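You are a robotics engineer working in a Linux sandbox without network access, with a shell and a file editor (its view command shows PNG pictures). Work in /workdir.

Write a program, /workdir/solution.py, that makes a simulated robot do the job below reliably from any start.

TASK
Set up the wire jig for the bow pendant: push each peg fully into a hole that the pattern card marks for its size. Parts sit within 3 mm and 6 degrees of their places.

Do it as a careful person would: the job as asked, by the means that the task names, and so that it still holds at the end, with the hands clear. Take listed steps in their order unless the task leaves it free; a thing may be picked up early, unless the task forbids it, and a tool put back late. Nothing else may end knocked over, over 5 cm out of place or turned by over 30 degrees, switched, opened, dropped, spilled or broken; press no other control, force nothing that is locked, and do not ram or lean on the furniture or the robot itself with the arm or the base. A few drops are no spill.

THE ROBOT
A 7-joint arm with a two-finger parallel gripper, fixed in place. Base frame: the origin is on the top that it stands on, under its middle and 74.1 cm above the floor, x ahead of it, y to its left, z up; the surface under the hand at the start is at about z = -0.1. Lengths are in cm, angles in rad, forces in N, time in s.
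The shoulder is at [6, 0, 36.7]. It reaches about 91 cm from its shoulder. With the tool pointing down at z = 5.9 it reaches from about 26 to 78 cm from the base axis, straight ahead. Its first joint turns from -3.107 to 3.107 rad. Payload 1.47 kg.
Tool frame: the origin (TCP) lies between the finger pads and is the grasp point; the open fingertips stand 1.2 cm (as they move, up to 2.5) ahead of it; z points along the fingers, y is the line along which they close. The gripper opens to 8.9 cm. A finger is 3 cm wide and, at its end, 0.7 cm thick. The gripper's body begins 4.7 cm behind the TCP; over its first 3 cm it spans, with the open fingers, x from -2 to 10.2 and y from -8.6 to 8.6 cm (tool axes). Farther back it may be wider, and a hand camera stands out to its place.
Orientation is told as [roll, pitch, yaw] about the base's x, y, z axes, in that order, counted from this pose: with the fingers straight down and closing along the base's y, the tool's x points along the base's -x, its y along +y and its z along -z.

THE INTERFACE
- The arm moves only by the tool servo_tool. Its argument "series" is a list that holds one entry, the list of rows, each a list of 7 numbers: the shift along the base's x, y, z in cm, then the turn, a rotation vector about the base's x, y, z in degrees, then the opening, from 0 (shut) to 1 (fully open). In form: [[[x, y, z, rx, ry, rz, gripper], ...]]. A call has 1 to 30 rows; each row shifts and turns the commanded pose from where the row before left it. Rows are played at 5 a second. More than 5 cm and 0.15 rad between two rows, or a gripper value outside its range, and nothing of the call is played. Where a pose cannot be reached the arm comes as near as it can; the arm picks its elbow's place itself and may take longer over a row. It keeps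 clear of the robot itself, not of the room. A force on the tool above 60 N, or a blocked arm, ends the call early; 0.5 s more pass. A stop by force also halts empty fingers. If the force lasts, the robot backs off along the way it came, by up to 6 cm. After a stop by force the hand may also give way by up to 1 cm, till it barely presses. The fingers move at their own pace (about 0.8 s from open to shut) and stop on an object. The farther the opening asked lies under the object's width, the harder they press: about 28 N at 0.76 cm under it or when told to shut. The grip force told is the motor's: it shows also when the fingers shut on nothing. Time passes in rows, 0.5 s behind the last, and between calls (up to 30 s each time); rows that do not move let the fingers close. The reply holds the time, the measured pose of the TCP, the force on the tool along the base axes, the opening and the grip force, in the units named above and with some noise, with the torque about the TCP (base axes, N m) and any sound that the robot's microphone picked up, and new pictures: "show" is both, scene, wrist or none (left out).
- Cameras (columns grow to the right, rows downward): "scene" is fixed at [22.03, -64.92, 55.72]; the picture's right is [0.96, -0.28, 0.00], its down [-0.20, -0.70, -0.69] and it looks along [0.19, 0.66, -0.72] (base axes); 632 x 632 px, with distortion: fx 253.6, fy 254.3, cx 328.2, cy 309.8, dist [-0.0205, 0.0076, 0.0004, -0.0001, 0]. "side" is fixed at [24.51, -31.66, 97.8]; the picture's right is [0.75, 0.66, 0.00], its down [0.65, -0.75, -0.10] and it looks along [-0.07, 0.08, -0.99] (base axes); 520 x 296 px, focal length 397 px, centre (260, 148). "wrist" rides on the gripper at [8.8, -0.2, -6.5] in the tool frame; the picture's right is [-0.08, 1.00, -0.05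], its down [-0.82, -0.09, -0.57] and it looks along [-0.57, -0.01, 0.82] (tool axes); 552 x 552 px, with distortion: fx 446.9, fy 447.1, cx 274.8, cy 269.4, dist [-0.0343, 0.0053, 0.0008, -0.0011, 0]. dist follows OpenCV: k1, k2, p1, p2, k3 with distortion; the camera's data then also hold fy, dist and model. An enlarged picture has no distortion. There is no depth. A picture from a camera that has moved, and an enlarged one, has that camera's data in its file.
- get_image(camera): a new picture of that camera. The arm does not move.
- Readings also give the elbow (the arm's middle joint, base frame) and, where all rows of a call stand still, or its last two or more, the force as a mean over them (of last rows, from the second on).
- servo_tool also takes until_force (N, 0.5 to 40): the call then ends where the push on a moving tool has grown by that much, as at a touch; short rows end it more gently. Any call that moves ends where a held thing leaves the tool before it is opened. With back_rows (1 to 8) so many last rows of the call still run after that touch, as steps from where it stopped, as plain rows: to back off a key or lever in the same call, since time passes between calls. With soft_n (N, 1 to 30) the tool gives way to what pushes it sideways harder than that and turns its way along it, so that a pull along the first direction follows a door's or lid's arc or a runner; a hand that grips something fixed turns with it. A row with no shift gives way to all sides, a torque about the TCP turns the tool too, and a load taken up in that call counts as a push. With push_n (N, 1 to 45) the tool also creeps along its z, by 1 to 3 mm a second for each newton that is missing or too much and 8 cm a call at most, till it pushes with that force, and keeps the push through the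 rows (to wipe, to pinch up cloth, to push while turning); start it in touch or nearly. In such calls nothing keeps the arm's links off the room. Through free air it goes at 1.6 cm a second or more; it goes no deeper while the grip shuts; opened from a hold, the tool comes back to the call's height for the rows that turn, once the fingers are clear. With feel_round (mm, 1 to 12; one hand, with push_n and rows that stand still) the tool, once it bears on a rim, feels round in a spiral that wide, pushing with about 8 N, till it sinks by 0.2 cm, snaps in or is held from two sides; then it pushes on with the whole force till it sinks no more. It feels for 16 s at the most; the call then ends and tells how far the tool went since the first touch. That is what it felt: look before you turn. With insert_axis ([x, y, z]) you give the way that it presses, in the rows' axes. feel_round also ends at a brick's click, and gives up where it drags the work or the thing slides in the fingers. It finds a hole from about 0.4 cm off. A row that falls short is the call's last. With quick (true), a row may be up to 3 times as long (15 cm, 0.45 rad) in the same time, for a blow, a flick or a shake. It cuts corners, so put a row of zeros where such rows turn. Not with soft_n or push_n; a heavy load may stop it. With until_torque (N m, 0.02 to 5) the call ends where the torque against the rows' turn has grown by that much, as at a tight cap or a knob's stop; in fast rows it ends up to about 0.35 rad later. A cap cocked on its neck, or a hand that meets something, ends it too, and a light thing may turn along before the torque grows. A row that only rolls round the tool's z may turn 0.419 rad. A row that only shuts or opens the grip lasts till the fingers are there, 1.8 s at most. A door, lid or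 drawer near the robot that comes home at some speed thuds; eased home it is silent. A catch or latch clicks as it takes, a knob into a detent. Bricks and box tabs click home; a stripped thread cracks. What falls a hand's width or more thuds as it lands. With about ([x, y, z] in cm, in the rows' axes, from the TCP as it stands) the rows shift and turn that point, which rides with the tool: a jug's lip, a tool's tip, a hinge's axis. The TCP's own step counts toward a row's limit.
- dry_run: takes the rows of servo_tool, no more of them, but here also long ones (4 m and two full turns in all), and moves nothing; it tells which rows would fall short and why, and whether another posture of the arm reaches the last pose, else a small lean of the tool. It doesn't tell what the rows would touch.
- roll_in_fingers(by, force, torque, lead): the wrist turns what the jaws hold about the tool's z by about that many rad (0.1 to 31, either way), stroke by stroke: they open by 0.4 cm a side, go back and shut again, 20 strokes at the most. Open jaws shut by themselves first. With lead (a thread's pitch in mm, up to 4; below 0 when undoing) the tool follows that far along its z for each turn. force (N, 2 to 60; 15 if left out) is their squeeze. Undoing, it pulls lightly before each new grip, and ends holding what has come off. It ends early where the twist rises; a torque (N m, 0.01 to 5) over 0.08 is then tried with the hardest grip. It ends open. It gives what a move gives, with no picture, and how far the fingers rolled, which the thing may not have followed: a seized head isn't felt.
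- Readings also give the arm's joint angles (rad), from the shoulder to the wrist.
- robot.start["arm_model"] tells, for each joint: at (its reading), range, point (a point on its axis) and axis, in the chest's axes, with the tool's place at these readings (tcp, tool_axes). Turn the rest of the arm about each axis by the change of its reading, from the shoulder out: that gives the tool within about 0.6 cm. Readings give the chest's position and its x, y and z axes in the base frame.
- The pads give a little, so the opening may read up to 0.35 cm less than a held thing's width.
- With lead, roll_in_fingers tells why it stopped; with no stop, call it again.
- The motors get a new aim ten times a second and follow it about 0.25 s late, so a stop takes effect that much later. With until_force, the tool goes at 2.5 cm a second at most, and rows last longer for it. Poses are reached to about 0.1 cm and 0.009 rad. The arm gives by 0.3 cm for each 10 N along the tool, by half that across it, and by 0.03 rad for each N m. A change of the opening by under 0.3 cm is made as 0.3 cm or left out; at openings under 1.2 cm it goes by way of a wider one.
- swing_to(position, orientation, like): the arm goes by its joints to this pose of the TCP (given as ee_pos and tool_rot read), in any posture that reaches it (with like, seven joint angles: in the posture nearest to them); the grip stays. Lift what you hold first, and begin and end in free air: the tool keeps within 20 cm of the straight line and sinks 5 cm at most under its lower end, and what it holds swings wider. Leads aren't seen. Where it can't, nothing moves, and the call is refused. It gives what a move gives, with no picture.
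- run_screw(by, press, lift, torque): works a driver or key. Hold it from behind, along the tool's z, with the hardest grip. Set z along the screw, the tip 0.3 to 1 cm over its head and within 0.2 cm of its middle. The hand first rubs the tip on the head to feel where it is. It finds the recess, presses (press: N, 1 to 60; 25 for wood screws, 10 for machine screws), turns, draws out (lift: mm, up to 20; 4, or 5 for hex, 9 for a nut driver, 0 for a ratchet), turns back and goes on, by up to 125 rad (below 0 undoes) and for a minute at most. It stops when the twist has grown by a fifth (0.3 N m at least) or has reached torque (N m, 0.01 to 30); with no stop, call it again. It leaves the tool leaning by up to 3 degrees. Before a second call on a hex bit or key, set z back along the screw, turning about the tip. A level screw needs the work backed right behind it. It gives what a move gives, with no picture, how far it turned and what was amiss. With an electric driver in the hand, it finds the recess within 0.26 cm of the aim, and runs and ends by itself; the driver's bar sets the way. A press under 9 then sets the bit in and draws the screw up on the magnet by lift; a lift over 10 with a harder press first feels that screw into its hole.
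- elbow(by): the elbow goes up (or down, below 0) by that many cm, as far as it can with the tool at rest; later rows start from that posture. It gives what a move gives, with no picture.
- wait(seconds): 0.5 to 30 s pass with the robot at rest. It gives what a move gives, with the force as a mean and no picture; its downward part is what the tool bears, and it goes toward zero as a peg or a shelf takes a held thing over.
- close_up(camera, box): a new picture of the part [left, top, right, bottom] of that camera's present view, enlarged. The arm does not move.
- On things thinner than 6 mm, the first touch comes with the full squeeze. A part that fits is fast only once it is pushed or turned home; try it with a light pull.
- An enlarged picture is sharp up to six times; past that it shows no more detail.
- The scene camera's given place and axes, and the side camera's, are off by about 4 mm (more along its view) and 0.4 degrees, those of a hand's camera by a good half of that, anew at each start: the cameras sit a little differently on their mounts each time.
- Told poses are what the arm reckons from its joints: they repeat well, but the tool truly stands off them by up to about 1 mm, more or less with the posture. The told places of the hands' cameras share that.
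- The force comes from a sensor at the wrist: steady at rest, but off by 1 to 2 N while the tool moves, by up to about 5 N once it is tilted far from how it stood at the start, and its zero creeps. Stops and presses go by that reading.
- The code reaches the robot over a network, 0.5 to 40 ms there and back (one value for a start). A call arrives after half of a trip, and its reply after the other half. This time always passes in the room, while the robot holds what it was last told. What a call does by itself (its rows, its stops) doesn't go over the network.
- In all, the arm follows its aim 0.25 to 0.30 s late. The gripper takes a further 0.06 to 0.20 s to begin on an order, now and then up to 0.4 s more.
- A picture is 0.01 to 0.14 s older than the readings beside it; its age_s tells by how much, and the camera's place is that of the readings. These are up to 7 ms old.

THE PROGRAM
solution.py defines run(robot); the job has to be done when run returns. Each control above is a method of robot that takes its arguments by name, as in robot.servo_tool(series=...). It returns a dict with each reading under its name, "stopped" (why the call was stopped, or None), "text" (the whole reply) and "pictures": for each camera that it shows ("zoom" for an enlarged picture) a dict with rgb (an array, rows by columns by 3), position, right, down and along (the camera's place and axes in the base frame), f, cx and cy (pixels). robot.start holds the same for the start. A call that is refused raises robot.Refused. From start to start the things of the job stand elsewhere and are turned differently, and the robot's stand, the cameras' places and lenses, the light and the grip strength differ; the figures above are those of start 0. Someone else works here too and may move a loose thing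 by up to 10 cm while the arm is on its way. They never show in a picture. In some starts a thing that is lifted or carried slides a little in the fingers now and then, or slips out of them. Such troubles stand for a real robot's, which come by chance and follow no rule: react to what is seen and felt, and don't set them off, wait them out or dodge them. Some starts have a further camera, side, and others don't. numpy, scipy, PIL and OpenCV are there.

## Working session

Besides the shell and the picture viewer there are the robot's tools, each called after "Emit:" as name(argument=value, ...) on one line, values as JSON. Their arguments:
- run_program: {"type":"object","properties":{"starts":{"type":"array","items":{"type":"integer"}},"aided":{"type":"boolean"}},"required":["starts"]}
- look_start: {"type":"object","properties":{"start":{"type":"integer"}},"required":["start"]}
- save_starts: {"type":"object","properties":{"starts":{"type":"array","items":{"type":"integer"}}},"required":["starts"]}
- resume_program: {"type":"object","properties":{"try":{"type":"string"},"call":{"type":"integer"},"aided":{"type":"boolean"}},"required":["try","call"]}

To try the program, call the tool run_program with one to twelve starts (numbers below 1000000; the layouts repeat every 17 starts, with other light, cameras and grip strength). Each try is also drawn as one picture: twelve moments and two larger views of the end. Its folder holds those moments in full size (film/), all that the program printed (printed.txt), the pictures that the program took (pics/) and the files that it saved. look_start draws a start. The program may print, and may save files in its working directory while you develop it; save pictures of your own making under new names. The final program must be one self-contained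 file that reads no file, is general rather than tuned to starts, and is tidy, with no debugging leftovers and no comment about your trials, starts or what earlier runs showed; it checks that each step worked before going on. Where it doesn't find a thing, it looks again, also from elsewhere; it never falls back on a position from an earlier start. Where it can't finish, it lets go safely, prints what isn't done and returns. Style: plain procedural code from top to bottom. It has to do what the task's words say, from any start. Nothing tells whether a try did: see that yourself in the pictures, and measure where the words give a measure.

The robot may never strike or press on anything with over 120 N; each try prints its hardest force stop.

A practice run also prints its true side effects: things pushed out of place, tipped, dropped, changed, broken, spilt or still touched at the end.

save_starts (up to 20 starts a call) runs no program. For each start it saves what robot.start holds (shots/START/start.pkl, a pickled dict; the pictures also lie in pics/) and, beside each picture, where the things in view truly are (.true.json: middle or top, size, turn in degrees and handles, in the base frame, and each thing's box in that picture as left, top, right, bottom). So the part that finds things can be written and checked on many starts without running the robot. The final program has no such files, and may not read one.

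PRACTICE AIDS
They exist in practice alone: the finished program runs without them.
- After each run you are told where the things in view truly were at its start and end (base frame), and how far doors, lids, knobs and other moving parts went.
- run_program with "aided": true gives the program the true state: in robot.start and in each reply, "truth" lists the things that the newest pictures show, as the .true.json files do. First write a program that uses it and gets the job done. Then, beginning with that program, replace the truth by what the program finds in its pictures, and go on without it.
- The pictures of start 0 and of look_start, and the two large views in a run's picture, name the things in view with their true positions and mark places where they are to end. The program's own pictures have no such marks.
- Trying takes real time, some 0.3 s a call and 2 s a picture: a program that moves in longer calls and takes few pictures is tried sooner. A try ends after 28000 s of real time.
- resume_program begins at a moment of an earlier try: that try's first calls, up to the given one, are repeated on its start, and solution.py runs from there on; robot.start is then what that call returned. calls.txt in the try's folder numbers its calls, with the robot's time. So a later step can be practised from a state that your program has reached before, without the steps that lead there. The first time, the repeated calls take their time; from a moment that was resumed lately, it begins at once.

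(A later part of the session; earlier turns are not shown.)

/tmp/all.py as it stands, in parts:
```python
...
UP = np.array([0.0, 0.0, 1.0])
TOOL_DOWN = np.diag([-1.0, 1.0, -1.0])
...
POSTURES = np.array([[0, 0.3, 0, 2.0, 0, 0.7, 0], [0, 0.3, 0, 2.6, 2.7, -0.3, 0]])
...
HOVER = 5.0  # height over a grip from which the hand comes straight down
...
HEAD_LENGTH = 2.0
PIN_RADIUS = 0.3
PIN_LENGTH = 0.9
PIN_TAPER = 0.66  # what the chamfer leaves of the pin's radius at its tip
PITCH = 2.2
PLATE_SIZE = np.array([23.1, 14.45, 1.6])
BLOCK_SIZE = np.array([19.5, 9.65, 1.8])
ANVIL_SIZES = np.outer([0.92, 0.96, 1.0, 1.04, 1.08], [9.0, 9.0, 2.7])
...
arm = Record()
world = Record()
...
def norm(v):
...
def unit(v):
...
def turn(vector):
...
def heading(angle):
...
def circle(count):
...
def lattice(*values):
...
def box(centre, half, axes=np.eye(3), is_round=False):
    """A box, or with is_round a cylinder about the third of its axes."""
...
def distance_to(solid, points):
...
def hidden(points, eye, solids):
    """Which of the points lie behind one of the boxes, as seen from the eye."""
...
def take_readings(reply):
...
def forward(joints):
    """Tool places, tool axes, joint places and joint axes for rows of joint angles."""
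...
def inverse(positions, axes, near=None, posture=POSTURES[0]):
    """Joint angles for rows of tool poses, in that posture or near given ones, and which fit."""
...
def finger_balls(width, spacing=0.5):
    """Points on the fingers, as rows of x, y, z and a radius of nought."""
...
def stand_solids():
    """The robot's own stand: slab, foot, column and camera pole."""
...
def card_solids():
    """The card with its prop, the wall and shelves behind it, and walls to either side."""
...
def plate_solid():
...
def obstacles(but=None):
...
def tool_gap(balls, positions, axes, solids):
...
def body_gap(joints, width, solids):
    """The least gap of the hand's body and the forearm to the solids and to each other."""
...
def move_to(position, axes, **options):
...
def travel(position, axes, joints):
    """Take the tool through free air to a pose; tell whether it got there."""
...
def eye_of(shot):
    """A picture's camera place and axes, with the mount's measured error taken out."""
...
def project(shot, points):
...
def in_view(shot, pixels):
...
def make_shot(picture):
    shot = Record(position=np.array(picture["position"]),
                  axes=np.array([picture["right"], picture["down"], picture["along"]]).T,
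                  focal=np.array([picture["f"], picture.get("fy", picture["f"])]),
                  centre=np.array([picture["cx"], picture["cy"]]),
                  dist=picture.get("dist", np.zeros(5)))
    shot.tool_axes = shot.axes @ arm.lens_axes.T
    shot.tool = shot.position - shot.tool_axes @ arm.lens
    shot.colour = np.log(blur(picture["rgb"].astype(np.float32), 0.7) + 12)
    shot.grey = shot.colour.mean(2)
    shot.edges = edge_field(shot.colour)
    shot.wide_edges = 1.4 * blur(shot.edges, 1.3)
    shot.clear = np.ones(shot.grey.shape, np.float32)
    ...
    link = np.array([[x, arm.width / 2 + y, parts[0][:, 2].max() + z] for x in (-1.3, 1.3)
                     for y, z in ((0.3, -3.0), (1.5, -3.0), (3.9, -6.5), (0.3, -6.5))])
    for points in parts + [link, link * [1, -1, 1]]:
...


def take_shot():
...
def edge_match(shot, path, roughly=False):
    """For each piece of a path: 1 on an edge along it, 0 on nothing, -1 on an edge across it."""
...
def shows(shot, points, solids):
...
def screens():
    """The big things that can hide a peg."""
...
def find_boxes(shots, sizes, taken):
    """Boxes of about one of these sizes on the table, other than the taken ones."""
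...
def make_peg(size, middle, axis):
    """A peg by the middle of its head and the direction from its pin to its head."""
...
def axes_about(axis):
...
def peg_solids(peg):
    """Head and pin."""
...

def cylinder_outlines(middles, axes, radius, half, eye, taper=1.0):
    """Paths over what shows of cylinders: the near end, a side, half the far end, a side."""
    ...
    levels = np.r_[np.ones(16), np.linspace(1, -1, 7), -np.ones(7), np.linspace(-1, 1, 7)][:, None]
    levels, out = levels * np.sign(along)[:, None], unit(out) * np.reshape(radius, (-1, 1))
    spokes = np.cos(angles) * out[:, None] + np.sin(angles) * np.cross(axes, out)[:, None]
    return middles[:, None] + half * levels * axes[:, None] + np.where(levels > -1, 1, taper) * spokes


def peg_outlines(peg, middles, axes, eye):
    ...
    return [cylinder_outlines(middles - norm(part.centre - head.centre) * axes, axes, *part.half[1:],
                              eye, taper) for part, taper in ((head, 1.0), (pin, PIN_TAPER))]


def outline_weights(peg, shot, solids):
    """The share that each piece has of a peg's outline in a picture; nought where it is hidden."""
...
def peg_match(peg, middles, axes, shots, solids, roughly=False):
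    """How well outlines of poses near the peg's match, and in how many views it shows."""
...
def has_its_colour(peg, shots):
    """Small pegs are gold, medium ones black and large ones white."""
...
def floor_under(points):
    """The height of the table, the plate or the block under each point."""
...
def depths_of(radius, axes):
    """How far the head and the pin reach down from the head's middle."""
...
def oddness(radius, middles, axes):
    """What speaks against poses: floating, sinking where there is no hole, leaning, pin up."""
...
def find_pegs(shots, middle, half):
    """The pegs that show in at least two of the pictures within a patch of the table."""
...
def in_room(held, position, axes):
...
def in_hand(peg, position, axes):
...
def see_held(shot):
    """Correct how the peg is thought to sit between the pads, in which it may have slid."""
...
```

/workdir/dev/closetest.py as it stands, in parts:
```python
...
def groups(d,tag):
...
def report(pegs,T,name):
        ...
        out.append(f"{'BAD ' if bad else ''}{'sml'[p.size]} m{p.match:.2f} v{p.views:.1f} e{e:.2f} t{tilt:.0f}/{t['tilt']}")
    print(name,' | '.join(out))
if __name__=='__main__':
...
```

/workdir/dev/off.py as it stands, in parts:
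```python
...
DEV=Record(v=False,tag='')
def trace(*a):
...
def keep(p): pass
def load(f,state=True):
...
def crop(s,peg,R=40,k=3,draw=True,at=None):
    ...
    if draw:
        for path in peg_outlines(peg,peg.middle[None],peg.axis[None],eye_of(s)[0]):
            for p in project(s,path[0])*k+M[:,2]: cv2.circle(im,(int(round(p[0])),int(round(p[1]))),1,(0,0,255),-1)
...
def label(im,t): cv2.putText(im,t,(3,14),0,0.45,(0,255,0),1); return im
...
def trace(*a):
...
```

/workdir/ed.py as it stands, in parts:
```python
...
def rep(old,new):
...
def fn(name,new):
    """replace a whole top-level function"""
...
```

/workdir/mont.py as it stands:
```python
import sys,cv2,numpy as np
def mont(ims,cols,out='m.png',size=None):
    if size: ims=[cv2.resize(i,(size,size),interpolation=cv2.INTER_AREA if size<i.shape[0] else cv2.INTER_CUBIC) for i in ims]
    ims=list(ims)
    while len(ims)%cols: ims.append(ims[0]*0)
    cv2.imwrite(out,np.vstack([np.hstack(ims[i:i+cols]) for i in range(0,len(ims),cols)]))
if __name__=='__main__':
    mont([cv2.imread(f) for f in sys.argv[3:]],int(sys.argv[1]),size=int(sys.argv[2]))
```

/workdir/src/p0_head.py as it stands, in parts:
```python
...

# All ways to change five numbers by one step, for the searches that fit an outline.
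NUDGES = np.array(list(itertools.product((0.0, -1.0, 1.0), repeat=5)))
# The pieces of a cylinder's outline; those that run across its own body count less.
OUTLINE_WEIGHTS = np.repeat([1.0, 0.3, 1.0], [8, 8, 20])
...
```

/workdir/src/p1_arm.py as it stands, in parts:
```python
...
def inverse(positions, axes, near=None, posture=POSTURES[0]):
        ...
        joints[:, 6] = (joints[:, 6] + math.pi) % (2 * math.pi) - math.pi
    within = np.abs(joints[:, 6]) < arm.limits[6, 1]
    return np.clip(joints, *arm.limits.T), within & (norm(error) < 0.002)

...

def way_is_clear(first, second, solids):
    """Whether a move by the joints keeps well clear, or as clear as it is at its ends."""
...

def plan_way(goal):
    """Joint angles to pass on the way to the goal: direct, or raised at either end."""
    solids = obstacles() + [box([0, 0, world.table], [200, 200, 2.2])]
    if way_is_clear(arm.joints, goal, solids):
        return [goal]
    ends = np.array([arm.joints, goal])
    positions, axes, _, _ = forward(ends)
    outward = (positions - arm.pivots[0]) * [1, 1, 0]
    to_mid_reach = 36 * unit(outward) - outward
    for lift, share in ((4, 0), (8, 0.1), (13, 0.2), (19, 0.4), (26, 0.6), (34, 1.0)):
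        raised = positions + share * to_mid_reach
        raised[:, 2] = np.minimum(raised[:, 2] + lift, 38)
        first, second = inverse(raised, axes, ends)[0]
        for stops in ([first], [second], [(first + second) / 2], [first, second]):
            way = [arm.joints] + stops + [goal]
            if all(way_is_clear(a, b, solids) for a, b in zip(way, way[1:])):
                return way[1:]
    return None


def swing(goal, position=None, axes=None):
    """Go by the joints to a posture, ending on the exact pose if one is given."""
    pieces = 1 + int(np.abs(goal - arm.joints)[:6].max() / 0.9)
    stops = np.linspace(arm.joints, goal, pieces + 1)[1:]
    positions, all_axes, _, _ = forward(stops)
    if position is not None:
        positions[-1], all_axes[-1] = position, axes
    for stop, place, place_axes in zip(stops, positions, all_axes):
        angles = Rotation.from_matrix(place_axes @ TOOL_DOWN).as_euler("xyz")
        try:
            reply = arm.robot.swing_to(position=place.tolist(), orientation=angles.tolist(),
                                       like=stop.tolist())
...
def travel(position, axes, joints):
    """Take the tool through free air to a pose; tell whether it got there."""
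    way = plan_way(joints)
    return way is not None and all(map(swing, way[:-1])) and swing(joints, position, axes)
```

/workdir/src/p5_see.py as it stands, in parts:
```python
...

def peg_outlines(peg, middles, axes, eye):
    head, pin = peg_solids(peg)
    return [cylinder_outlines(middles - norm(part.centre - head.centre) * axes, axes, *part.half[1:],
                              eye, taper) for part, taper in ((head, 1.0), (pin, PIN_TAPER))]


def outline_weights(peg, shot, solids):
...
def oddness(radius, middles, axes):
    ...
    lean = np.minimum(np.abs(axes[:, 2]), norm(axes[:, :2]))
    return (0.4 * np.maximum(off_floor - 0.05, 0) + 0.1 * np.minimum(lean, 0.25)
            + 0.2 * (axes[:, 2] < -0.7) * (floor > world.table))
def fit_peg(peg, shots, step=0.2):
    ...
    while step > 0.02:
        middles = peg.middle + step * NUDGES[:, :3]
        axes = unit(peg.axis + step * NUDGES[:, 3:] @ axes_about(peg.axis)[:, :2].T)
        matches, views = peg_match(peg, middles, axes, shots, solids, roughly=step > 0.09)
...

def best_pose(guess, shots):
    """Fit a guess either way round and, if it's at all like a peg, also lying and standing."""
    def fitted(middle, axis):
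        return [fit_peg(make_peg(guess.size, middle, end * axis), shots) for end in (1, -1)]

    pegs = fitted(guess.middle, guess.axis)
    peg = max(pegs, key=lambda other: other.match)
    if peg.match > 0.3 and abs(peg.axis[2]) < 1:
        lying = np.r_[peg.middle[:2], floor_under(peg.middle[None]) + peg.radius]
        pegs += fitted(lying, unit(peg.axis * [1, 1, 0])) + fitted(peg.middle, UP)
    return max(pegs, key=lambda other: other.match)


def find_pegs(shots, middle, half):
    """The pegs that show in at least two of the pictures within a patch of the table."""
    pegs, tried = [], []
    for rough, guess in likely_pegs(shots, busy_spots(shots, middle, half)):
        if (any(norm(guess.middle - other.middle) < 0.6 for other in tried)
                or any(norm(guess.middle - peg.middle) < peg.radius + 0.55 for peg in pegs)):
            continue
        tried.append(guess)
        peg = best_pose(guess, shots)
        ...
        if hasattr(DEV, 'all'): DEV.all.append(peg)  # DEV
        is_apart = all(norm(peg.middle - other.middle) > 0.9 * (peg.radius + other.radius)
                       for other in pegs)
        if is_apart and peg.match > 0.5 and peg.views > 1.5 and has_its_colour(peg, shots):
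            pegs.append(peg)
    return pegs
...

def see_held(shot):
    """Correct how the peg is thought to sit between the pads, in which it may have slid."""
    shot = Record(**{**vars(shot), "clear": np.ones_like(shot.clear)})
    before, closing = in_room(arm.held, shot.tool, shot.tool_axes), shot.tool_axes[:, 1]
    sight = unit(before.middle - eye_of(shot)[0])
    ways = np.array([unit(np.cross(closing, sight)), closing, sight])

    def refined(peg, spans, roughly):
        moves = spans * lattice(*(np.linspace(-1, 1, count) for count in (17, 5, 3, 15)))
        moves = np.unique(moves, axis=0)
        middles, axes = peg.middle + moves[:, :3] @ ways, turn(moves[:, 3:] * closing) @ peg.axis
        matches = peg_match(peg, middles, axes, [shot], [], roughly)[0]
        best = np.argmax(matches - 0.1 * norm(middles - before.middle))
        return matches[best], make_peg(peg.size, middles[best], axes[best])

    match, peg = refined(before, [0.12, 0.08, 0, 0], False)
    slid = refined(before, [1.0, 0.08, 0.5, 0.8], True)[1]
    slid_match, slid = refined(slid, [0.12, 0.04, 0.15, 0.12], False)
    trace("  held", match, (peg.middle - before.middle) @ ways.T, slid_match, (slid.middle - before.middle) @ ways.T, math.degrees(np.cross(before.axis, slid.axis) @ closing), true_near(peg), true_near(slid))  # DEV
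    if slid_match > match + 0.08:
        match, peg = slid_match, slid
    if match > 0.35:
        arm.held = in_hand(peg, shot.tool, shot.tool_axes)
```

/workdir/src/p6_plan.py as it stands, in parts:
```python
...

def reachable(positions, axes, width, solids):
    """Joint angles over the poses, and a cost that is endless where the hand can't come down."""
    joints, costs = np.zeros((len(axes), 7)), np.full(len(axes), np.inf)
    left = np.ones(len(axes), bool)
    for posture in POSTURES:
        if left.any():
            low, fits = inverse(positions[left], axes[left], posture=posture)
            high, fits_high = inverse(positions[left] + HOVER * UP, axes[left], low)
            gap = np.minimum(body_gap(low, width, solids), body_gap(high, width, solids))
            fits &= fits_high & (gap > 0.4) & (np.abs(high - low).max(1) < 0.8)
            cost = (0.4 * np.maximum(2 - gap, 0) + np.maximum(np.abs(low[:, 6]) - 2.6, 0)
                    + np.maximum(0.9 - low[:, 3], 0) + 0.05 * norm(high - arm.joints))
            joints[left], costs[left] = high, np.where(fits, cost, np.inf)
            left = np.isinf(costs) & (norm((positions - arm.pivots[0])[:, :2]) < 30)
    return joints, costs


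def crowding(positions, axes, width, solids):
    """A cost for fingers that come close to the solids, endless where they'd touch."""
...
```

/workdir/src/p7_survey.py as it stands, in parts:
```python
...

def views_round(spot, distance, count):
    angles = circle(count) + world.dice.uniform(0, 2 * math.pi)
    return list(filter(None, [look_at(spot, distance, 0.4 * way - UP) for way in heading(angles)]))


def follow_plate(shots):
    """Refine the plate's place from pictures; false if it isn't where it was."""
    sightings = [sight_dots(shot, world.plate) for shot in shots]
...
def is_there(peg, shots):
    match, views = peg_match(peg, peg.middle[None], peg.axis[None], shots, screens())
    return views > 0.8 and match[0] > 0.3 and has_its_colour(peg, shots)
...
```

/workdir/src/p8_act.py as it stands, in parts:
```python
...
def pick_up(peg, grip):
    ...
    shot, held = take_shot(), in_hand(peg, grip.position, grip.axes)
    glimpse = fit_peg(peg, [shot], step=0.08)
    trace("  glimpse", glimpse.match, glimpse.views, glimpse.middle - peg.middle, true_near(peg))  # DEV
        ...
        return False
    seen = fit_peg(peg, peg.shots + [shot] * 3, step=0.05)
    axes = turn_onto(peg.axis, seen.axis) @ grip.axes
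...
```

View /workdir/m.png

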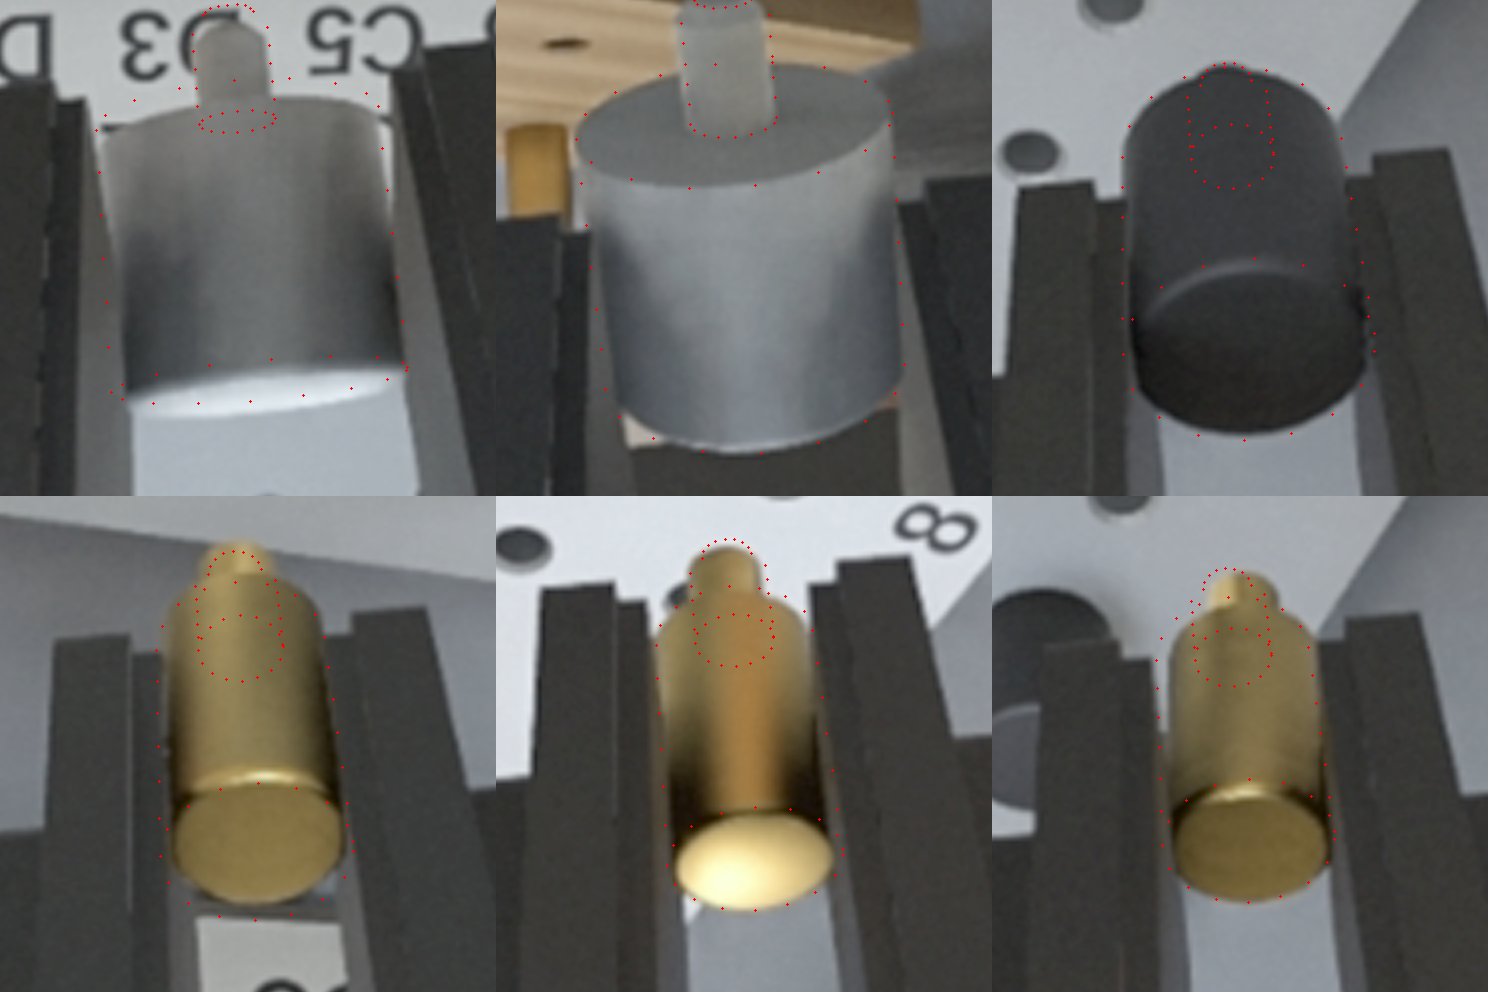

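```bash
cd /workdir; export OMP_NUM_THREADS=1 OPENBLAS_NUM_THREADS=1; cat > t.py <<'E'
from ed import *
rep('''radius, half, eye, taper=1.0):''','''radius, half, eye, bevels=(0, BEVEL)):''')
rep('''    levels, out = levels * np.sign(along)[:, None], unit(out) * np.reshape(radius, (-1, 1))
    spokes = np.cos(angles) * out[:, None] + np.sin(angles) * np.cross(axes, out)[:, None]
    return middles[:, None] + half * levels * axes[:, None] + np.where(levels > -1, 1, taper) * spokes''','''    levels, out = levels * np.sign(along)[:, None], unit(out)
    radii = np.reshape(radius, (-1, 1, 1)) - bevels[0] * (levels == -1) - bevels[1] * (levels == 1)
    spokes = np.cos(angles) * out[:, None] + np.sin(angles) * np.cross(axes, out)[:, None]
    return middles[:, None] + half * levels * axes[:, None] + radii * spokes''')
rep('''eye, taper) for part, taper in ((head, 1.0), (pin, PIN_TAPER))]''','''eye, bevels) for part, bevels in ((head, (0, BEVEL)), (pin, (CHAMFER, 0)))]''')
rep('''PIN_TAPER = 0.66  # what the chamfer leaves of the pin's radius at its tip
''','''BEVEL = 0.06  # round the top of a head
CHAMFER = 0.11  # round the tip of a pin
''')
rep('''(0.3, -3.0), (1.5, -3.0), (3.9, -6.5), (0.3, -6.5)''','''(0.3, -3.1), (1.3, -3.1), (3.0, -6.5), (0.3, -6.5)''')
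E
python3 t.py
cat > t.py <<'E'
exec(open('dev/off.py').read())
ims=[]; DEV.v=True
for n in (35,90,91,247,248,315,317,318,324,326,361,362,387):
    s=load(f'runs/009_start0/k/{n:03d}.pkl'); print(n,s.tag,end=''); see_held(s)
E
time python3 t.py | sed 's/  */ /g'
```

```text
35 hole held 0.58 [ 0.01 -0.08 0. ] 0.69 [ 0.11 -0.06 0.5 ] 7.51 err [-0.06 -0.13 -0.01] tilt 0/2 err [ 0.34 0. -0.2 ] tilt 7/2
90 hole held 0.51 [0. 0. 0.] 0.65 [-0.17 -0.08 0.35] 31.26 err [-0.43 -0.1 0.23] tilt 0/31 err [-0.27 -0.14 0.25] tilt 33/31
91 touch held 0.52 [-0.01 -0.04 0. ] 0.66 [-0.2 -0.04 0.15] 31.26 err [-0.37 -0.13 0.12] tilt 0/36 err [-0.38 -0.13 0.26] tilt 33/36
247 hole held 0.33 [ 0.01 -0.04 0. ] 0.66 [ 0.22 -0.06 0.5 ] 33.96 err [ 0.19 -0.17 0.19] tilt 0/36 err [ 0.06 -0. -0. ] tilt 36/36
248 touch held 0.38 [0.01 0. 0. ] 0.47 [-0.03 -0.02 0.15] 35.53 err [ 0.18 -0.14 0.07] tilt 0/43 err [ 0.27 -0.21 0.18] tilt 38/43
315 hole held 0.7 [-0.03 -0.04 0. ] 0.76 [-0.03 -0.02 0.15] 0.98 err [ 0.01 -0.08 -0.05] tilt 0/0 err [ 0.07 -0.15 -0.16] tilt 1/0
317 hole held 0.58 [-0.04 -0.04 0. ] 0.59 [-0.01 -0.04 0. ] -1.96 err [ 0.07 -0.09 0.04] tilt 0/0 err [ 0.07 -0.09 0.02] tilt 2/0
318 touch held 0.61 [-0.05 -0.04 0. ] 0.65 [-0.02 -0.04 0. ] -2.95 err [-0.03 -0. 0.07] tilt 0/0 err [-0.03 -0. 0.05] tilt 3/0
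324 hole held 0.68 [-0.03 -0. -0. ] 0.68 [-0.03 -0. -0. ] 0.0 err [-0.06 -0.01 -0.01] tilt 0/0 err [-0.06 -0.01 -0.01] tilt 0/0
326 touch held 0.58 [ 0.06 -0. -0. ] 0.68 [ 0.06 -0. 0.35] 3.6 err [ 0.22 -0.33 0.39] tilt 0/6 err [ 0.09 -0.12 0.17] tilt 4/6
361 hole held 0.65 [-0.04 -0.04 0. ] 0.73 [-0.04 -0.02 0.15] -0.98 err [-0.01 0.03 -0.07] tilt 0/0 err [-0.1 -0.05 -0.18] tilt 1/0
362 touch held 0.58 [-0.03 0.04 -0. ] 0.66 [-0.03 -0.02 0.15] 6.53 err [ 0.06 -0.12 -0.04] tilt 0/6 err [-0. -0.09 -0.16] tilt 7/6
387 hole held 0.6 [-0.02 0. 0. ] 0.65 [-0.06 -0.02 0.15] -6.86 err [-0.04 -0.1 -0.04] tilt 0/3 err [ 0.03 -0.28 -0.11] tilt 7/3
real	0m2.035s
user	0m1.937s
sys	0m0.099s
```

```bash
cd /workdir; export OMP_NUM_THREADS=1 OPENBLAS_NUM_THREADS=1; cat > t.py <<'E'
from ed import *
rep('''        if is_apart and peg.match > 0.5 and peg.views > 1.5 and has_its_colour(peg, shots):
            pegs.append(peg)''','''        if is_apart and peg.match > 0.53 and peg.views > 1.5 and has_its_colour(peg, shots):
            pegs.append(peg)''')
rep('''        is_apart = all(norm(peg.middle - other.middle) > 0.9 * (peg.radius + other.radius)
                       for other in pegs)
''','''        others = screens() + [peg_solids(other)[0] for other in pegs]
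        is_apart = all(distance_to(other, peg.middle) > 0.6 * peg.radius for other in others)
''')
fn('see_held','''
def see_held(shot):
    """Correct how the peg is thought to sit between the pads, in which it may have slid."""
    shot = Record(**{**vars(shot), "clear": np.ones_like(shot.clear)})
    before, closing = in_room(arm.held, shot.tool, shot.tool_axes), shot.tool_axes[:, 1]
    sight = unit(before.middle - eye_of(shot)[0])
    ways = np.array([unit(np.cross(closing, sight)), closing, sight])

    def best_move(near, spans, roughly=False):
        steps = lattice(*(np.linspace(-1, 1, count) for count in (17, 5, 3, 15)))
        moves = near + np.unique(steps * spans, axis=0)
        middles, axes = before.middle + moves[:, :3] @ ways, turn(moves[:, 3:] * closing) @ before.axis
        peg = make_peg(before.size, middles[len(moves) // 2], axes[len(moves) // 2])
        matches = peg_match(peg, middles, axes, [shot], [], roughly)[0]
        best = np.argmax(matches - 0.1 * norm(moves))
        return matches[best], moves[best]

    match, move = best_move([0, 0, 0.2, 0], [0.12, 0.08, 0.2, 0])
    move[2] = 0
    slid_match, slide = best_move(best_move(0, [1.0, 0.08, 0.5, 0.8], roughly=True)[1],
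                                  [0.12, 0.04, 0.15, 0.12])
    trace("  held", match, move, slid_match, slide)  # DEV
    if slid_match > match + 0.06:
        match, move = slid_match, slide * [1, 1, 0.5, 1]
    if match > 0.35:
        peg = make_peg(before.size, before.middle + move[:3] @ ways, turn(move[3] * closing) @ before.axis)
        arm.held = in_hand(peg, shot.tool, shot.tool_axes)
''')
fn('way_is_clear','''
def gaps_at(joints, solids):
    """Tool places, and the gaps that the fingers with their peg and the rest of the arm keep."""
    positions, axes, _, _ = forward(joints)
    tips = finger_balls(arm.width, 1.5)
    if arm.held is not None:
        tips = np.vstack([tips, [*arm.held.middle, 2.0]])
    return positions, np.column_stack([tool_gap(tips, positions, axes, solids),
                                       body_gap(joints, arm.width, solids)])
''')
fn('plan_way','''
def plan_way(goal):
    """Joint angles to pass on the way to the goal: direct, or raised at either end."""
    solids = obstacles() + [box([0, 0, world.table], [200, 200, 2.2])]
    ends = np.array([arm.joints, goal])
    end_places, end_gaps = gaps_at(ends, solids)

    def is_clear(first, second):
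        count = 6 + int(np.abs(second - first).max() / 0.04)
        places, gaps = gaps_at(np.linspace(first, second, count), solids)
        near_ends = end_gaps - 0.3 + norm(places[:, None] - end_places)[..., None] * (0.3, 0.1)
        return (gaps >= np.minimum(near_ends.min(1), (2.5, 1.5))).all()

    if is_clear(*ends):
        return [goal]
    axes, outward = forward(ends)[1], (end_places - arm.pivots[0]) * [1, 1, 0]
    uprighting = np.cross(axes[:, :, 2], -UP)
    stops = [arm.joints], [goal]
    for share in np.linspace(0.1, 1, 20):
        aside = world.dice.uniform(-1, 1, (2, 3)) * [18, 18, 0]
        raised = end_places + share * (30 * UP + aside + share * (36 * unit(outward) - outward))
        raised[:, 2] = np.minimum(raised[:, 2], 38)
        for end, stop in enumerate(inverse(raised, turn(share * uprighting) @ axes, ends)[0]):
            if is_clear(ends[end], stop):
                for other in stops[1 - end]:
                    if is_clear(stop, other):
                        way = [other, stop] if end else [stop, other]
                        return [joints for joints in way if norm(joints - ends).min() > 0] + [goal]
                stops[end].append(stop)
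    return None
''')
fn('swing','''
def swing_step(goal, position, axes):
    """One short swing or, if the robot finds none, the same way in small straight moves."""
    angles = Rotation.from_matrix(axes @ TOOL_DOWN).as_euler("xyz")
    try:
        return not take_readings(arm.robot.swing_to(
            position=position.tolist(), orientation=angles.tolist(), like=goal.tolist()))["stopped"]
    except arm.robot.Refused:
        trace("REFUSED", sys.exc_info()[1], goal.round(2), arm.joints)  # DEV
        count = 2 + int(np.abs(goal - arm.joints).max() / 0.2)
        places, all_axes, _, _ = forward(np.linspace(arm.joints, goal, count)[1:])
        places[-1], all_axes[-1] = position, axes
        return all(move_to(place, place_axes) and norm(place - arm.position) < 1
                   for place, place_axes in zip(places, all_axes))


def swing(goal, position=None, axes=None):
    """Go by the joints to a posture, ending on the exact pose if one is given."""
    pieces = 1 + int(np.abs(goal - arm.joints)[:6].max() / 0.9)
    stops = np.linspace(arm.joints, goal, pieces + 1)[1:]
    places, all_axes, _, _ = forward(stops)
    if position is not None:
        places[-1], all_axes[-1] = position, axes
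    return all(map(swing_step, stops, places, all_axes)) and norm(arm.position - places[-1]) < 0.5
''')
rep('''    way = plan_way(joints)
''','''    way = plan_way(joints)
    if way is None or len(way) > 1: trace("  way", way and [forward(w[None])[0][0].round() for w in way])  # DEV
''')
fn('look_at','''
def look_at(target, distance, along=-UP, unlike=()):
    """Take a picture of the target from about that distance and way, unlike the given ones."""
    yaws, tilts, rolls, stretches = lattice(
        circle(20), (-0.8, -0.5, -0.25, 0, 0.2, 0.4), (0, -0.4, 0.4), (1, 1.2, 1.5)).T
    axes = Rotation.from_euler("ZYX", np.column_stack([yaws, tilts, rolls])).as_matrix() @ TOOL_DOWN
    sight = axes @ arm.lens_axes @ unit(np.array([0, -0.12, 1]))
    eyes = target - distance * stretches[:, None] * sight
    positions = eyes - axes @ arm.lens
    joints, fits = inverse(positions, axes)
    fits[fits] = (gaps_at(joints[fits], obstacles())[1] > (3.5, 1.5)).all(1)
    if world.card is not None:
        fits &= ~hidden(target + UP, eyes, stand_solids()[:1] + card_solids()[:1])
    cost = (6 * norm(sight - unit(along)) + 5 * stretches + 0.8 * ((rolls != 0) | (tilts < -0.5))
            + np.abs(joints - arm.joints) @ [0.2, 0.2, 0.2, 0.2, 0.4, 0.2, 0.15])
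    for shot in unlike:
        cost += 20 * np.maximum(0.45 - norm(sight - unit(target - shot.position)), 0)
    for index in [i for i in np.argsort(cost) if fits[i]][:6]:
        if travel(positions[index], axes[index], joints[index]):
            return take_shot()
    return None
''')
fn('views_round','''
def views_round(spot, distance, count):
    shots = []
    for way in heading(circle(count) + world.dice.uniform(0, 2 * math.pi)):
        shots += filter(None, [look_at(spot, distance, 0.4 * way - UP, unlike=shots)])
    return shots
''')
fn('reachable','''
def reachable(positions, axes, width, solids):
    """Joint angles over the poses, and a cost that is endless where the hand can't come down."""
    joints, costs = np.zeros((len(axes), 7)), np.full(len(axes), np.inf)
    left = np.ones(len(axes), bool)
    for posture in POSTURES:
        if left.any():
            low, fits = inverse(positions[left], axes[left], posture=posture)
            high, fits_high = inverse(positions[left] + HOVER * UP, axes[left], low)
            gap = np.minimum(body_gap(low, width, solids), body_gap(high, width, solids))
            fits &= fits_high & (gap > 0.4) & (np.abs(high - low).max(1) < 0.8)
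            cost = (0.4 * np.maximum(2 - gap, 0) + np.maximum(np.abs(low[:, 6]) - 2.6, 0)
                    + np.maximum(0.9 - low[:, 3], 0) + np.maximum(np.abs(low[:, 4]) - 1.6, 0)
                    + 0.05 * norm(high - arm.joints))
            joints[left], costs[left] = high, np.where(fits, cost, np.inf)
            left = np.isinf(costs) & (norm((positions - arm.pivots[0])[:, :2]) < 30)
    return joints, costs
''')
rep('''    within = np.abs(joints[:, 6]) < arm.limits[6, 1]
    return np.clip(joints, *arm.limits.T), within & (norm(error) < 0.002)''','''    at_ease = (np.abs(joints[:, 2]) < 0.65) & (joints[:, 5] > -0.5)
    fits = (np.abs(joints[:, 6]) < arm.limits[6, 1]) & (norm(error) < 0.002) & at_ease
    return np.clip(joints, *arm.limits.T), fits''')
E
python3 t.py; cat t3.py; cat > dev/surveytest.py <<'E'
_n=__name__; __name__='x'
exec(open('dev/closetest.py').read())
from multiprocessing import Pool
cv2.setNumThreads(1)
__name__=_n
def one(g):
    g=g[:15]
    S=[load(f) for f,_ in g]; T=list({tuple(t['centre']):t for _,tr in g for t in tr if t['name'].endswith(' peg')}.values())
    t0=time.time(); world.clutter=[]; world.blocks=[]
    taken = stand_solids() + card_solids()[:2] + [plate_solid()]
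    world.blocks = find_boxes(S, [BLOCK_SIZE * world.scale], taken)
    world.clutter = find_boxes(S, ANVIL_SIZES, taken + world.blocks)
    P=find_pegs(S,world.plate.middle,(68,38))
    miss=[(t['name'][0],t['centre']) for t in T if min(norm(p.middle-t['centre']) for p in P)>1]
    report(P,T,g[0][0][-7:-4]+f' {len(S)} {len(world.blocks)} {len(world.clutter)} {time.time()-t0:.0f}s miss {miss}')
with Pool(2) as p: p.map(one,groups(sys.argv[1],'survey')[:int(sys.argv[2])],1)
E
python3 dev/surveytest.py runs/009_start0 4
```

```text
exec(open('dev/off.py').read())
cv2.setNumThreads(1)
from multiprocessing import Pool
PAT={2: 0, 4: 1, 6: 0, 10: 2, 16: 2, 22: 1, 27: 0, 29: 1, 33: 1, 35: 0, 39: 0, 41: 0}
def one(d):
    S,T=scene(d); world.shots=[s for s in S if s.tag in('survey','cal')]
    world.blocks,world.clutter=pickle.load(open(d+'/boxes.pkl','rb')); world.loose=pickle.load(open(d+'/pegs.pkl','rb'))
    world.pattern=PAT; world.failed_grips=[]; world.failed_holes=[]; o=[f'== {d} bare {len(bare_spots())}']; t0=time.time()
    for p in world.loose:
        world.placed={}
        g=plan_grip(p); l=f'  {p.size} {p.middle} {p.axis} r{norm(p.middle[:2]-[6,0]):.0f} '
        if g is None: o.append(l+'NONE'); continue
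        h=arm.held=in_hand(p,g.position,g.axes); arm.width=g.width; f=pin_free(h.middle,h.axis)
        l+=f'cost {g.cost:.1f} tilt {math.degrees(math.acos(min(1,-g.axes[2,2]))):.0f} seat {h.middle[::2]} ax {h.axis} free {f:.2f} slack {g.opening-g.width:.2f}'
        if f>.45:
            r=''
            for hole in open_holes(p.size):
                world.placed={k:1 for k in PAT if k!=hole}; r+='.' if plan_insertion([hole]) else 'X'
            l+=' '+r
        else:
            s=plan_set_down(); l+=f' down {s and s.position}'
            if s:
                g2=plan_grip(in_room(h,s.position,s.axes)); l+=f' next {g2 and round(g2.cost,1)}'
        if g.cost>6.5 or 'X' in l or 'None' in l or (p.axis[2]>.99 and g.cost>1.5): o.append(l)
    o[0]+=f' {time.time()-t0:.0f}s'
    return '\n'.join(o)
D=[d for d in sorted(glob.glob('runs/00[56]*')) if os.path.exists(d+'/truth.pkl')]
if sys.argv[1:]: D=[d for d in D if d.split('start')[1] in sys.argv[1:]]
with Pool(2) as p:
    for r in p.imap(one,D): print(r)
037 15 2 1 49s miss [('m', [39.4, 2.8, 0.7])] m m0.68 v6.0 e0.10 t0/0 | m m0.65 v4.7 e0.06 t0/0 | l m0.83 v3.7 e0.10 t90/91 | s m0.64 v2.8 e0.05 t0/0 | s m0.68 v4.0 e0.08 t0/0 | s m0.67 v3.5 e0.11 t0/0 | s m0.65 v3.5 e0.10 t90/90 | l m0.63 v4.0 e0.07 t0/0 | s m0.69 v4.0 e0.07 t0/0 | m m0.59 v3.7 e0.09 t0/0 | s m0.66 v2.8 e0.09 t0/0
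061 15 2 1 63s miss [('s', [0.5, -18.1, 0.5])] s m0.74 v2.0 e0.14 t0/0 | m m0.69 v5.0 e0.07 t0/0 | m m0.68 v4.0 e0.13 t0/0 | s m0.68 v4.7 e0.13 t0/0 | s m0.66 v2.0 e0.07 t0/0 | l m0.72 v5.7 e0.05 t90/91 | l m0.62 v4.8 e0.07 t0/0 | s m0.70 v3.8 e0.03 t0/0 | s m0.69 v3.7 e0.12 t0/0 | BAD m m0.62 v2.9 e0.45 t19/0 | m m0.62 v3.0 e0.08 t90/90
```

```bash
cd /workdir; export OMP_NUM_THREADS=1 OPENBLAS_NUM_THREADS=1; sed -i "s/    print(name,' | '.join(out))/    print(name,len(out),' | '.join(o for o in out if 'BAD' in o or len(out)<4),'min',round(min([p.match for p in pegs]+[9]),2),flush=True)/" dev/closetest.py; cp t3.py dev/plantest.py; cat > t.py <<'E'
__name__='x'
exec(open('dev/closetest.py').read())
ims=[]
for n,spot in ((37,[39.4,2.8,.7]),(61,[26.4,13.1,1]),(61,[38.9,-40.7,1])):
    S=[load(f'runs/009_start0/k/{k:03d}.pkl') for k in range(n,n+15)]; load(f'runs/009_start0/k/052.pkl'); DEV.all=[]
    P=find_pegs(S,np.array(spot),(2,2))
    print([(p.size,p.middle,p.axis,round(p.match,2),round(p.views,1),has_its_colour(p,S)) for p in DEV.all])
    p=min(DEV.all,key=lambda p:norm(p.middle-spot))
    if p.axis[2]<1:
      for s in p.shots: ims.append(label(crop(s,p),f'{n} {outline_weights(p,s,screens()).sum():.1f} {peg_match(p,p.middle[None],p.axis[None],[s],screens())[0][0]:.2f}'))
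mont(ims,6)
E
python3 t.py
```

```text
[(np.int64(0), array([39.85,  2.66,  0.57]), array([ 1.  , -0.03,  0.  ]), np.float64(0.59), np.float64(2.7), np.False_), (np.int64(0), array([39.86,  2.89,  0.51]), array([ 0.99,  0.11, -0.  ]), np.float64(0.68), np.float64(2.0), np.False_), (np.int64(1), array([39.85,  2.79,  0.7 ]), array([ 1.  ,  0.03, -0.  ]), np.float64(0.74), np.float64(2.0), np.True_), (np.int64(0), array([41.48,  2.9 ,  0.47]), array([-0.04, -1.  ,  0.  ]), np.float64(0.31), np.float64(2.0), np.False_), (np.int64(0), array([38.04,  4.63,  1.36]), array([ 0.09, -0.73,  0.67]), np.float64(0.27), np.float64(2.4), np.False_)]
[(np.int64(1), array([26.46, 13.07,  1.72]), array([0., 0., 1.]), np.float64(0.7), np.float64(5.0), np.True_), (np.int64(0), array([23.98, 12.2 ,  0.58]), array([-0.99,  0.15,  0.  ]), np.float64(0.27), np.float64(4.7), np.False_), (np.int64(0), array([25.58, 11.04,  2.24]), array([-0.99, -0.1 ,  0.  ]), np.float64(0.28), np.float64(3.5), np.True_)]
[(np.int64(1), array([ 38.87, -40.73,   1.83]), array([-0., -0.,  1.]), np.float64(0.67), np.float64(2.8), np.True_), (np.int64(0), array([ 40.6 , -38.26,   1.09]), array([ 0.27, -0.15, -0.95]), np.float64(0.59), np.float64(2.0), np.True_), (np.int64(1), array([ 39.02, -40.87,   1.77]), array([-0.19,  0.12,  0.97]), np.float64(0.64), np.float64(2.8), np.True_), (np.int64(0), array([ 38.17, -38.76,   2.09]), array([ 1. , -0.1,  0. ]), np.float64(0.22), np.float64(3.3), np.True_), (np.int64(1), array([ 38.4 , -38.8 ,   3.15]), array([-0.,  0.,  1.]), np.float64(0.3), np.float64(3.5), np.False_), (np.int64(0), array([ 36.93, -40.62,   0.55]), array([ 0.98, -0.18,  0.  ]), np.float64(0.32), np.float64(3.3), np.False_), (np.int64(1), array([ 38.52, -39.12,   3.15]), array([ 0.08, -0.6 ,  0.8 ]), np.float64(0.21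), np.float64(3.0), np.True_)]
```

View /workdir/m.png

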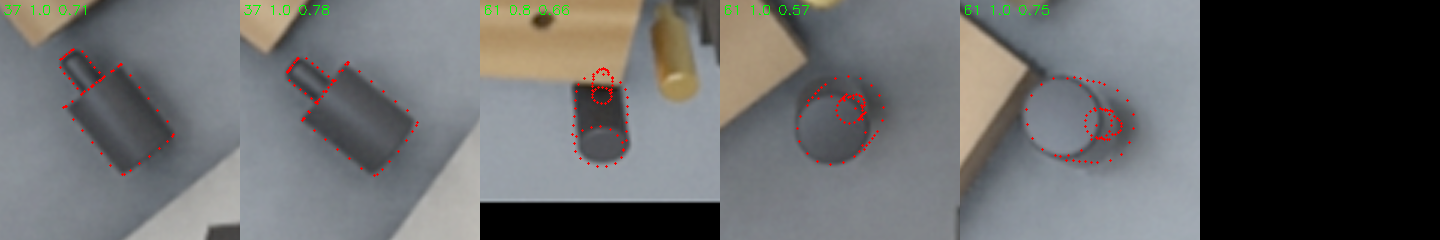

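```bash
cd /workdir; export OMP_NUM_THREADS=1 OPENBLAS_NUM_THREADS=1; cat > t.py <<'E'
from ed import *
fn('best_pose','''
def best_pose(guess, shots):
    """Fit a guess and, if it's at all like a peg, the other ways that one could rest there."""
    peg = fit_peg(guess, shots)
    if peg.match < 0.28:
        return peg
    floor = np.r_[peg.middle[:2], floor_under(peg.middle[None])]
    fits = [peg]
    for size in range(3):
        other = make_peg(size, peg.middle, peg.axis)
        if has_its_colour(other, shots):
            head, pin = depths_of(other.radius, UP)
            poses = [(pin, UP), (head, UP if floor[2] > world.table else -UP)]
            if abs(peg.axis[2]) < 1:
                level = unit(peg.axis * [1, 1, 0])
                poses += [(other.radius, end * level) for end in (1, -1)]
                poses += [(peg.middle[2] - floor[2], unit(end * level + slant * UP))
                          for end in (1, -1) for slant in (0.8, -0.5)]
            fits += [fit_peg(make_peg(size, floor + height * UP, axis), shots) for height, axis in poses]
    return max(fits, key=lambda fit: fit.match + 0.03 * min(fit.views, 3) + has_its_colour(fit, shots))
''')
rep('0.1 * np.minimum(lean, 0.25)','0.2 * np.minimum(lean, 0.25)')
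rep('''# All ways to change five numbers by one step, for the searches that fit an outline.
NUDGES = np.array(list(itertools.product((0.0, -1.0, 1.0), repeat=5)))
''','''# Ways to change five numbers by one step, for the searches that fit an outline.
NUDGES = np.array(list(itertools.product((0.0, -1.0, 1.0), repeat=5)))
FEW_NUDGES = NUDGES[np.count_nonzero(NUDGES, axis=1) < 3]
''')
rep('''        middles = peg.middle + step * NUDGES[:, :3]
        axes = unit(peg.axis + step * NUDGES[:, 3:] @''','''        middles = peg.middle + step * FEW_NUDGES[:, :3]
        axes = unit(peg.axis + step * FEW_NUDGES[:, 3:] @''')
fn('peg_match','''
def views_of(peg, shots, solids):
    """The pictures in which a good part of the peg's outline shows, each with its weights."""
    views = [(shot, outline_weights(peg, shot, solids)) for shot in shots
             if in_view(shot, project(shot, peg.middle))]
    return [(shot, weights) for shot, weights in views if weights.sum() > 0.45]


def peg_match(peg, middles, axes, views, roughly=False):
    """How well outlines of poses near the peg's match, and in how many full views it shows."""
    total, count = np.zeros(len(middles)), 1e-6
    for shot, weights in views:
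        paths = peg_outlines(peg, middles, axes, eye_of(shot)[0])
        total += np.hstack([edge_match(shot, path, roughly) for path in paths]) @ weights
        count += weights.sum()
    return total / count, count
''')
fn('fit_peg','''
def fit_peg(peg, shots, steps=(0.2, 0.1, 0.06, 0.03)):
    """The resting peg set onto its outlines, with its match and the number of its views."""
    solids = screens()
    for step in steps:
        views = views_of(peg, shots, solids)
        for _ in range(4):
            middles = peg.middle + step * FEW_NUDGES[:, :3]
            axes = unit(peg.axis + step * FEW_NUDGES[:, 3:] @ axes_about(peg.axis)[:, :2].T)
            matches, count = peg_match(peg, middles, axes, views, roughly=step > 0.09)
            matches -= oddness(peg.radius, middles, axes)
            best = np.argmax(matches)
            peg = make_peg(peg.size, middles[best], axes[best])
            if best == 0:
                break
    peg.match, peg.views, peg.shots = matches[best], count, [shot for shot, _ in views]
    if abs(peg.axis[2]) > 0.99 or abs(peg.axis[2]) < 0.12:
        peg.axis = unit(peg.axis * ([0, 0, 1] if abs(peg.axis[2]) > 0.5 else [1, 1, 0]))
    return peg
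''')
fn('peg_outlines','''
def peg_outlines(peg, middles, axes, eye):
    head, pin, thin = np.array([HEAD_LENGTH / 2, PIN_LENGTH / 2, PIN_RADIUS]) * world.scale
    return [cylinder_outlines(middles, axes, peg.radius, head, eye),
            cylinder_outlines(middles - (head + pin) * axes, axes, thin, pin, eye, (CHAMFER, 0))]
''')
rep('peg_match(peg, middles, axes, [shot], [], roughly)','peg_match(peg, middles, axes, views_of(peg, [shot], []), roughly)')
rep('peg_match(peg, peg.middle[None], peg.axis[None], shots, screens())','peg_match(peg, peg.middle[None], peg.axis[None], views_of(peg, shots, screens()))')
rep('fit_peg(peg, [shot], step=0.08)','fit_peg(peg, [shot], (0.08, 0.04))')
rep('[shot] * 3, step=0.05)','[shot] * 3, (0.05, 0.025))')
E
python3 t.py;  python3 dev/closetest.py runs/009_start0 | grep -E "BAD|3 0|^[0-9]*\.[0-9]"; python3 dev/pegtest.py
```

```text
363 3 2 s m0.71 v3.0 e0.16 t0/0 | BAD s m0.80 v3.0 e0.28 t171/0 min 0.71
27.422048330307007
== runs/005_start1 12 tried 83 22s min [0.48 0.62] max [0.15 0.07 0.  ] other 0.38
== runs/006_start0 12 tried 96 28s min [0.38 0.66] max [0.11 0.09 1.  ] other 0.43
== runs/006_start10 12 tried 139 65s min [0.6  0.65] max [0.12 0.11 0.  ] other 0.43
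== runs/006_start11 12 tried 71 21s min [0.57 0.68] max [0.1  0.15 0.09] other 0.43
== runs/006_start12 12 tried 41 11s min [0.4  0.58] max [0.11 0.11 1.  ] other 0.34
== runs/006_start2 12 tried 126 40s min [0.41 0.59] max [0.17 0.08 1.5 ] other 0.50
== runs/006_start3 11 tried 77 24s min [0.42 0.63] max [0.17 0.1  0.  ] other 0.39
  BAD medium peg [23.4, -60.7, 0.7] t0 got 2 e[-3.42 20.42  0.1 ] t0 r0.62 m0.68 v4.7
== runs/006_start4 12 tried 129 57s min [0.52 0.63] max [0.12 0.09 1.  ] other 0.39
== runs/006_start5 12 tried 32 11s min [0.44 0.61] max [0.12 0.14 1.  ] other 0.27
== runs/006_start6 12 tried 56 20s min [0.47 0.61] max [0.07 0.08 1.  ] other 0.33
== runs/006_start7 12 tried 83 25s min [0.53 0.64] max [0.12 0.09 0.  ] other 0.37
== runs/006_start8 12 tried 50 20s min [0.47 0.59] max [0.14 0.07 0.  ] other 0.35
== runs/006_start9 12 tried 65 26s min [0.47 0.6 ] max [0.22 0.14 0.  ] other 0.49
```

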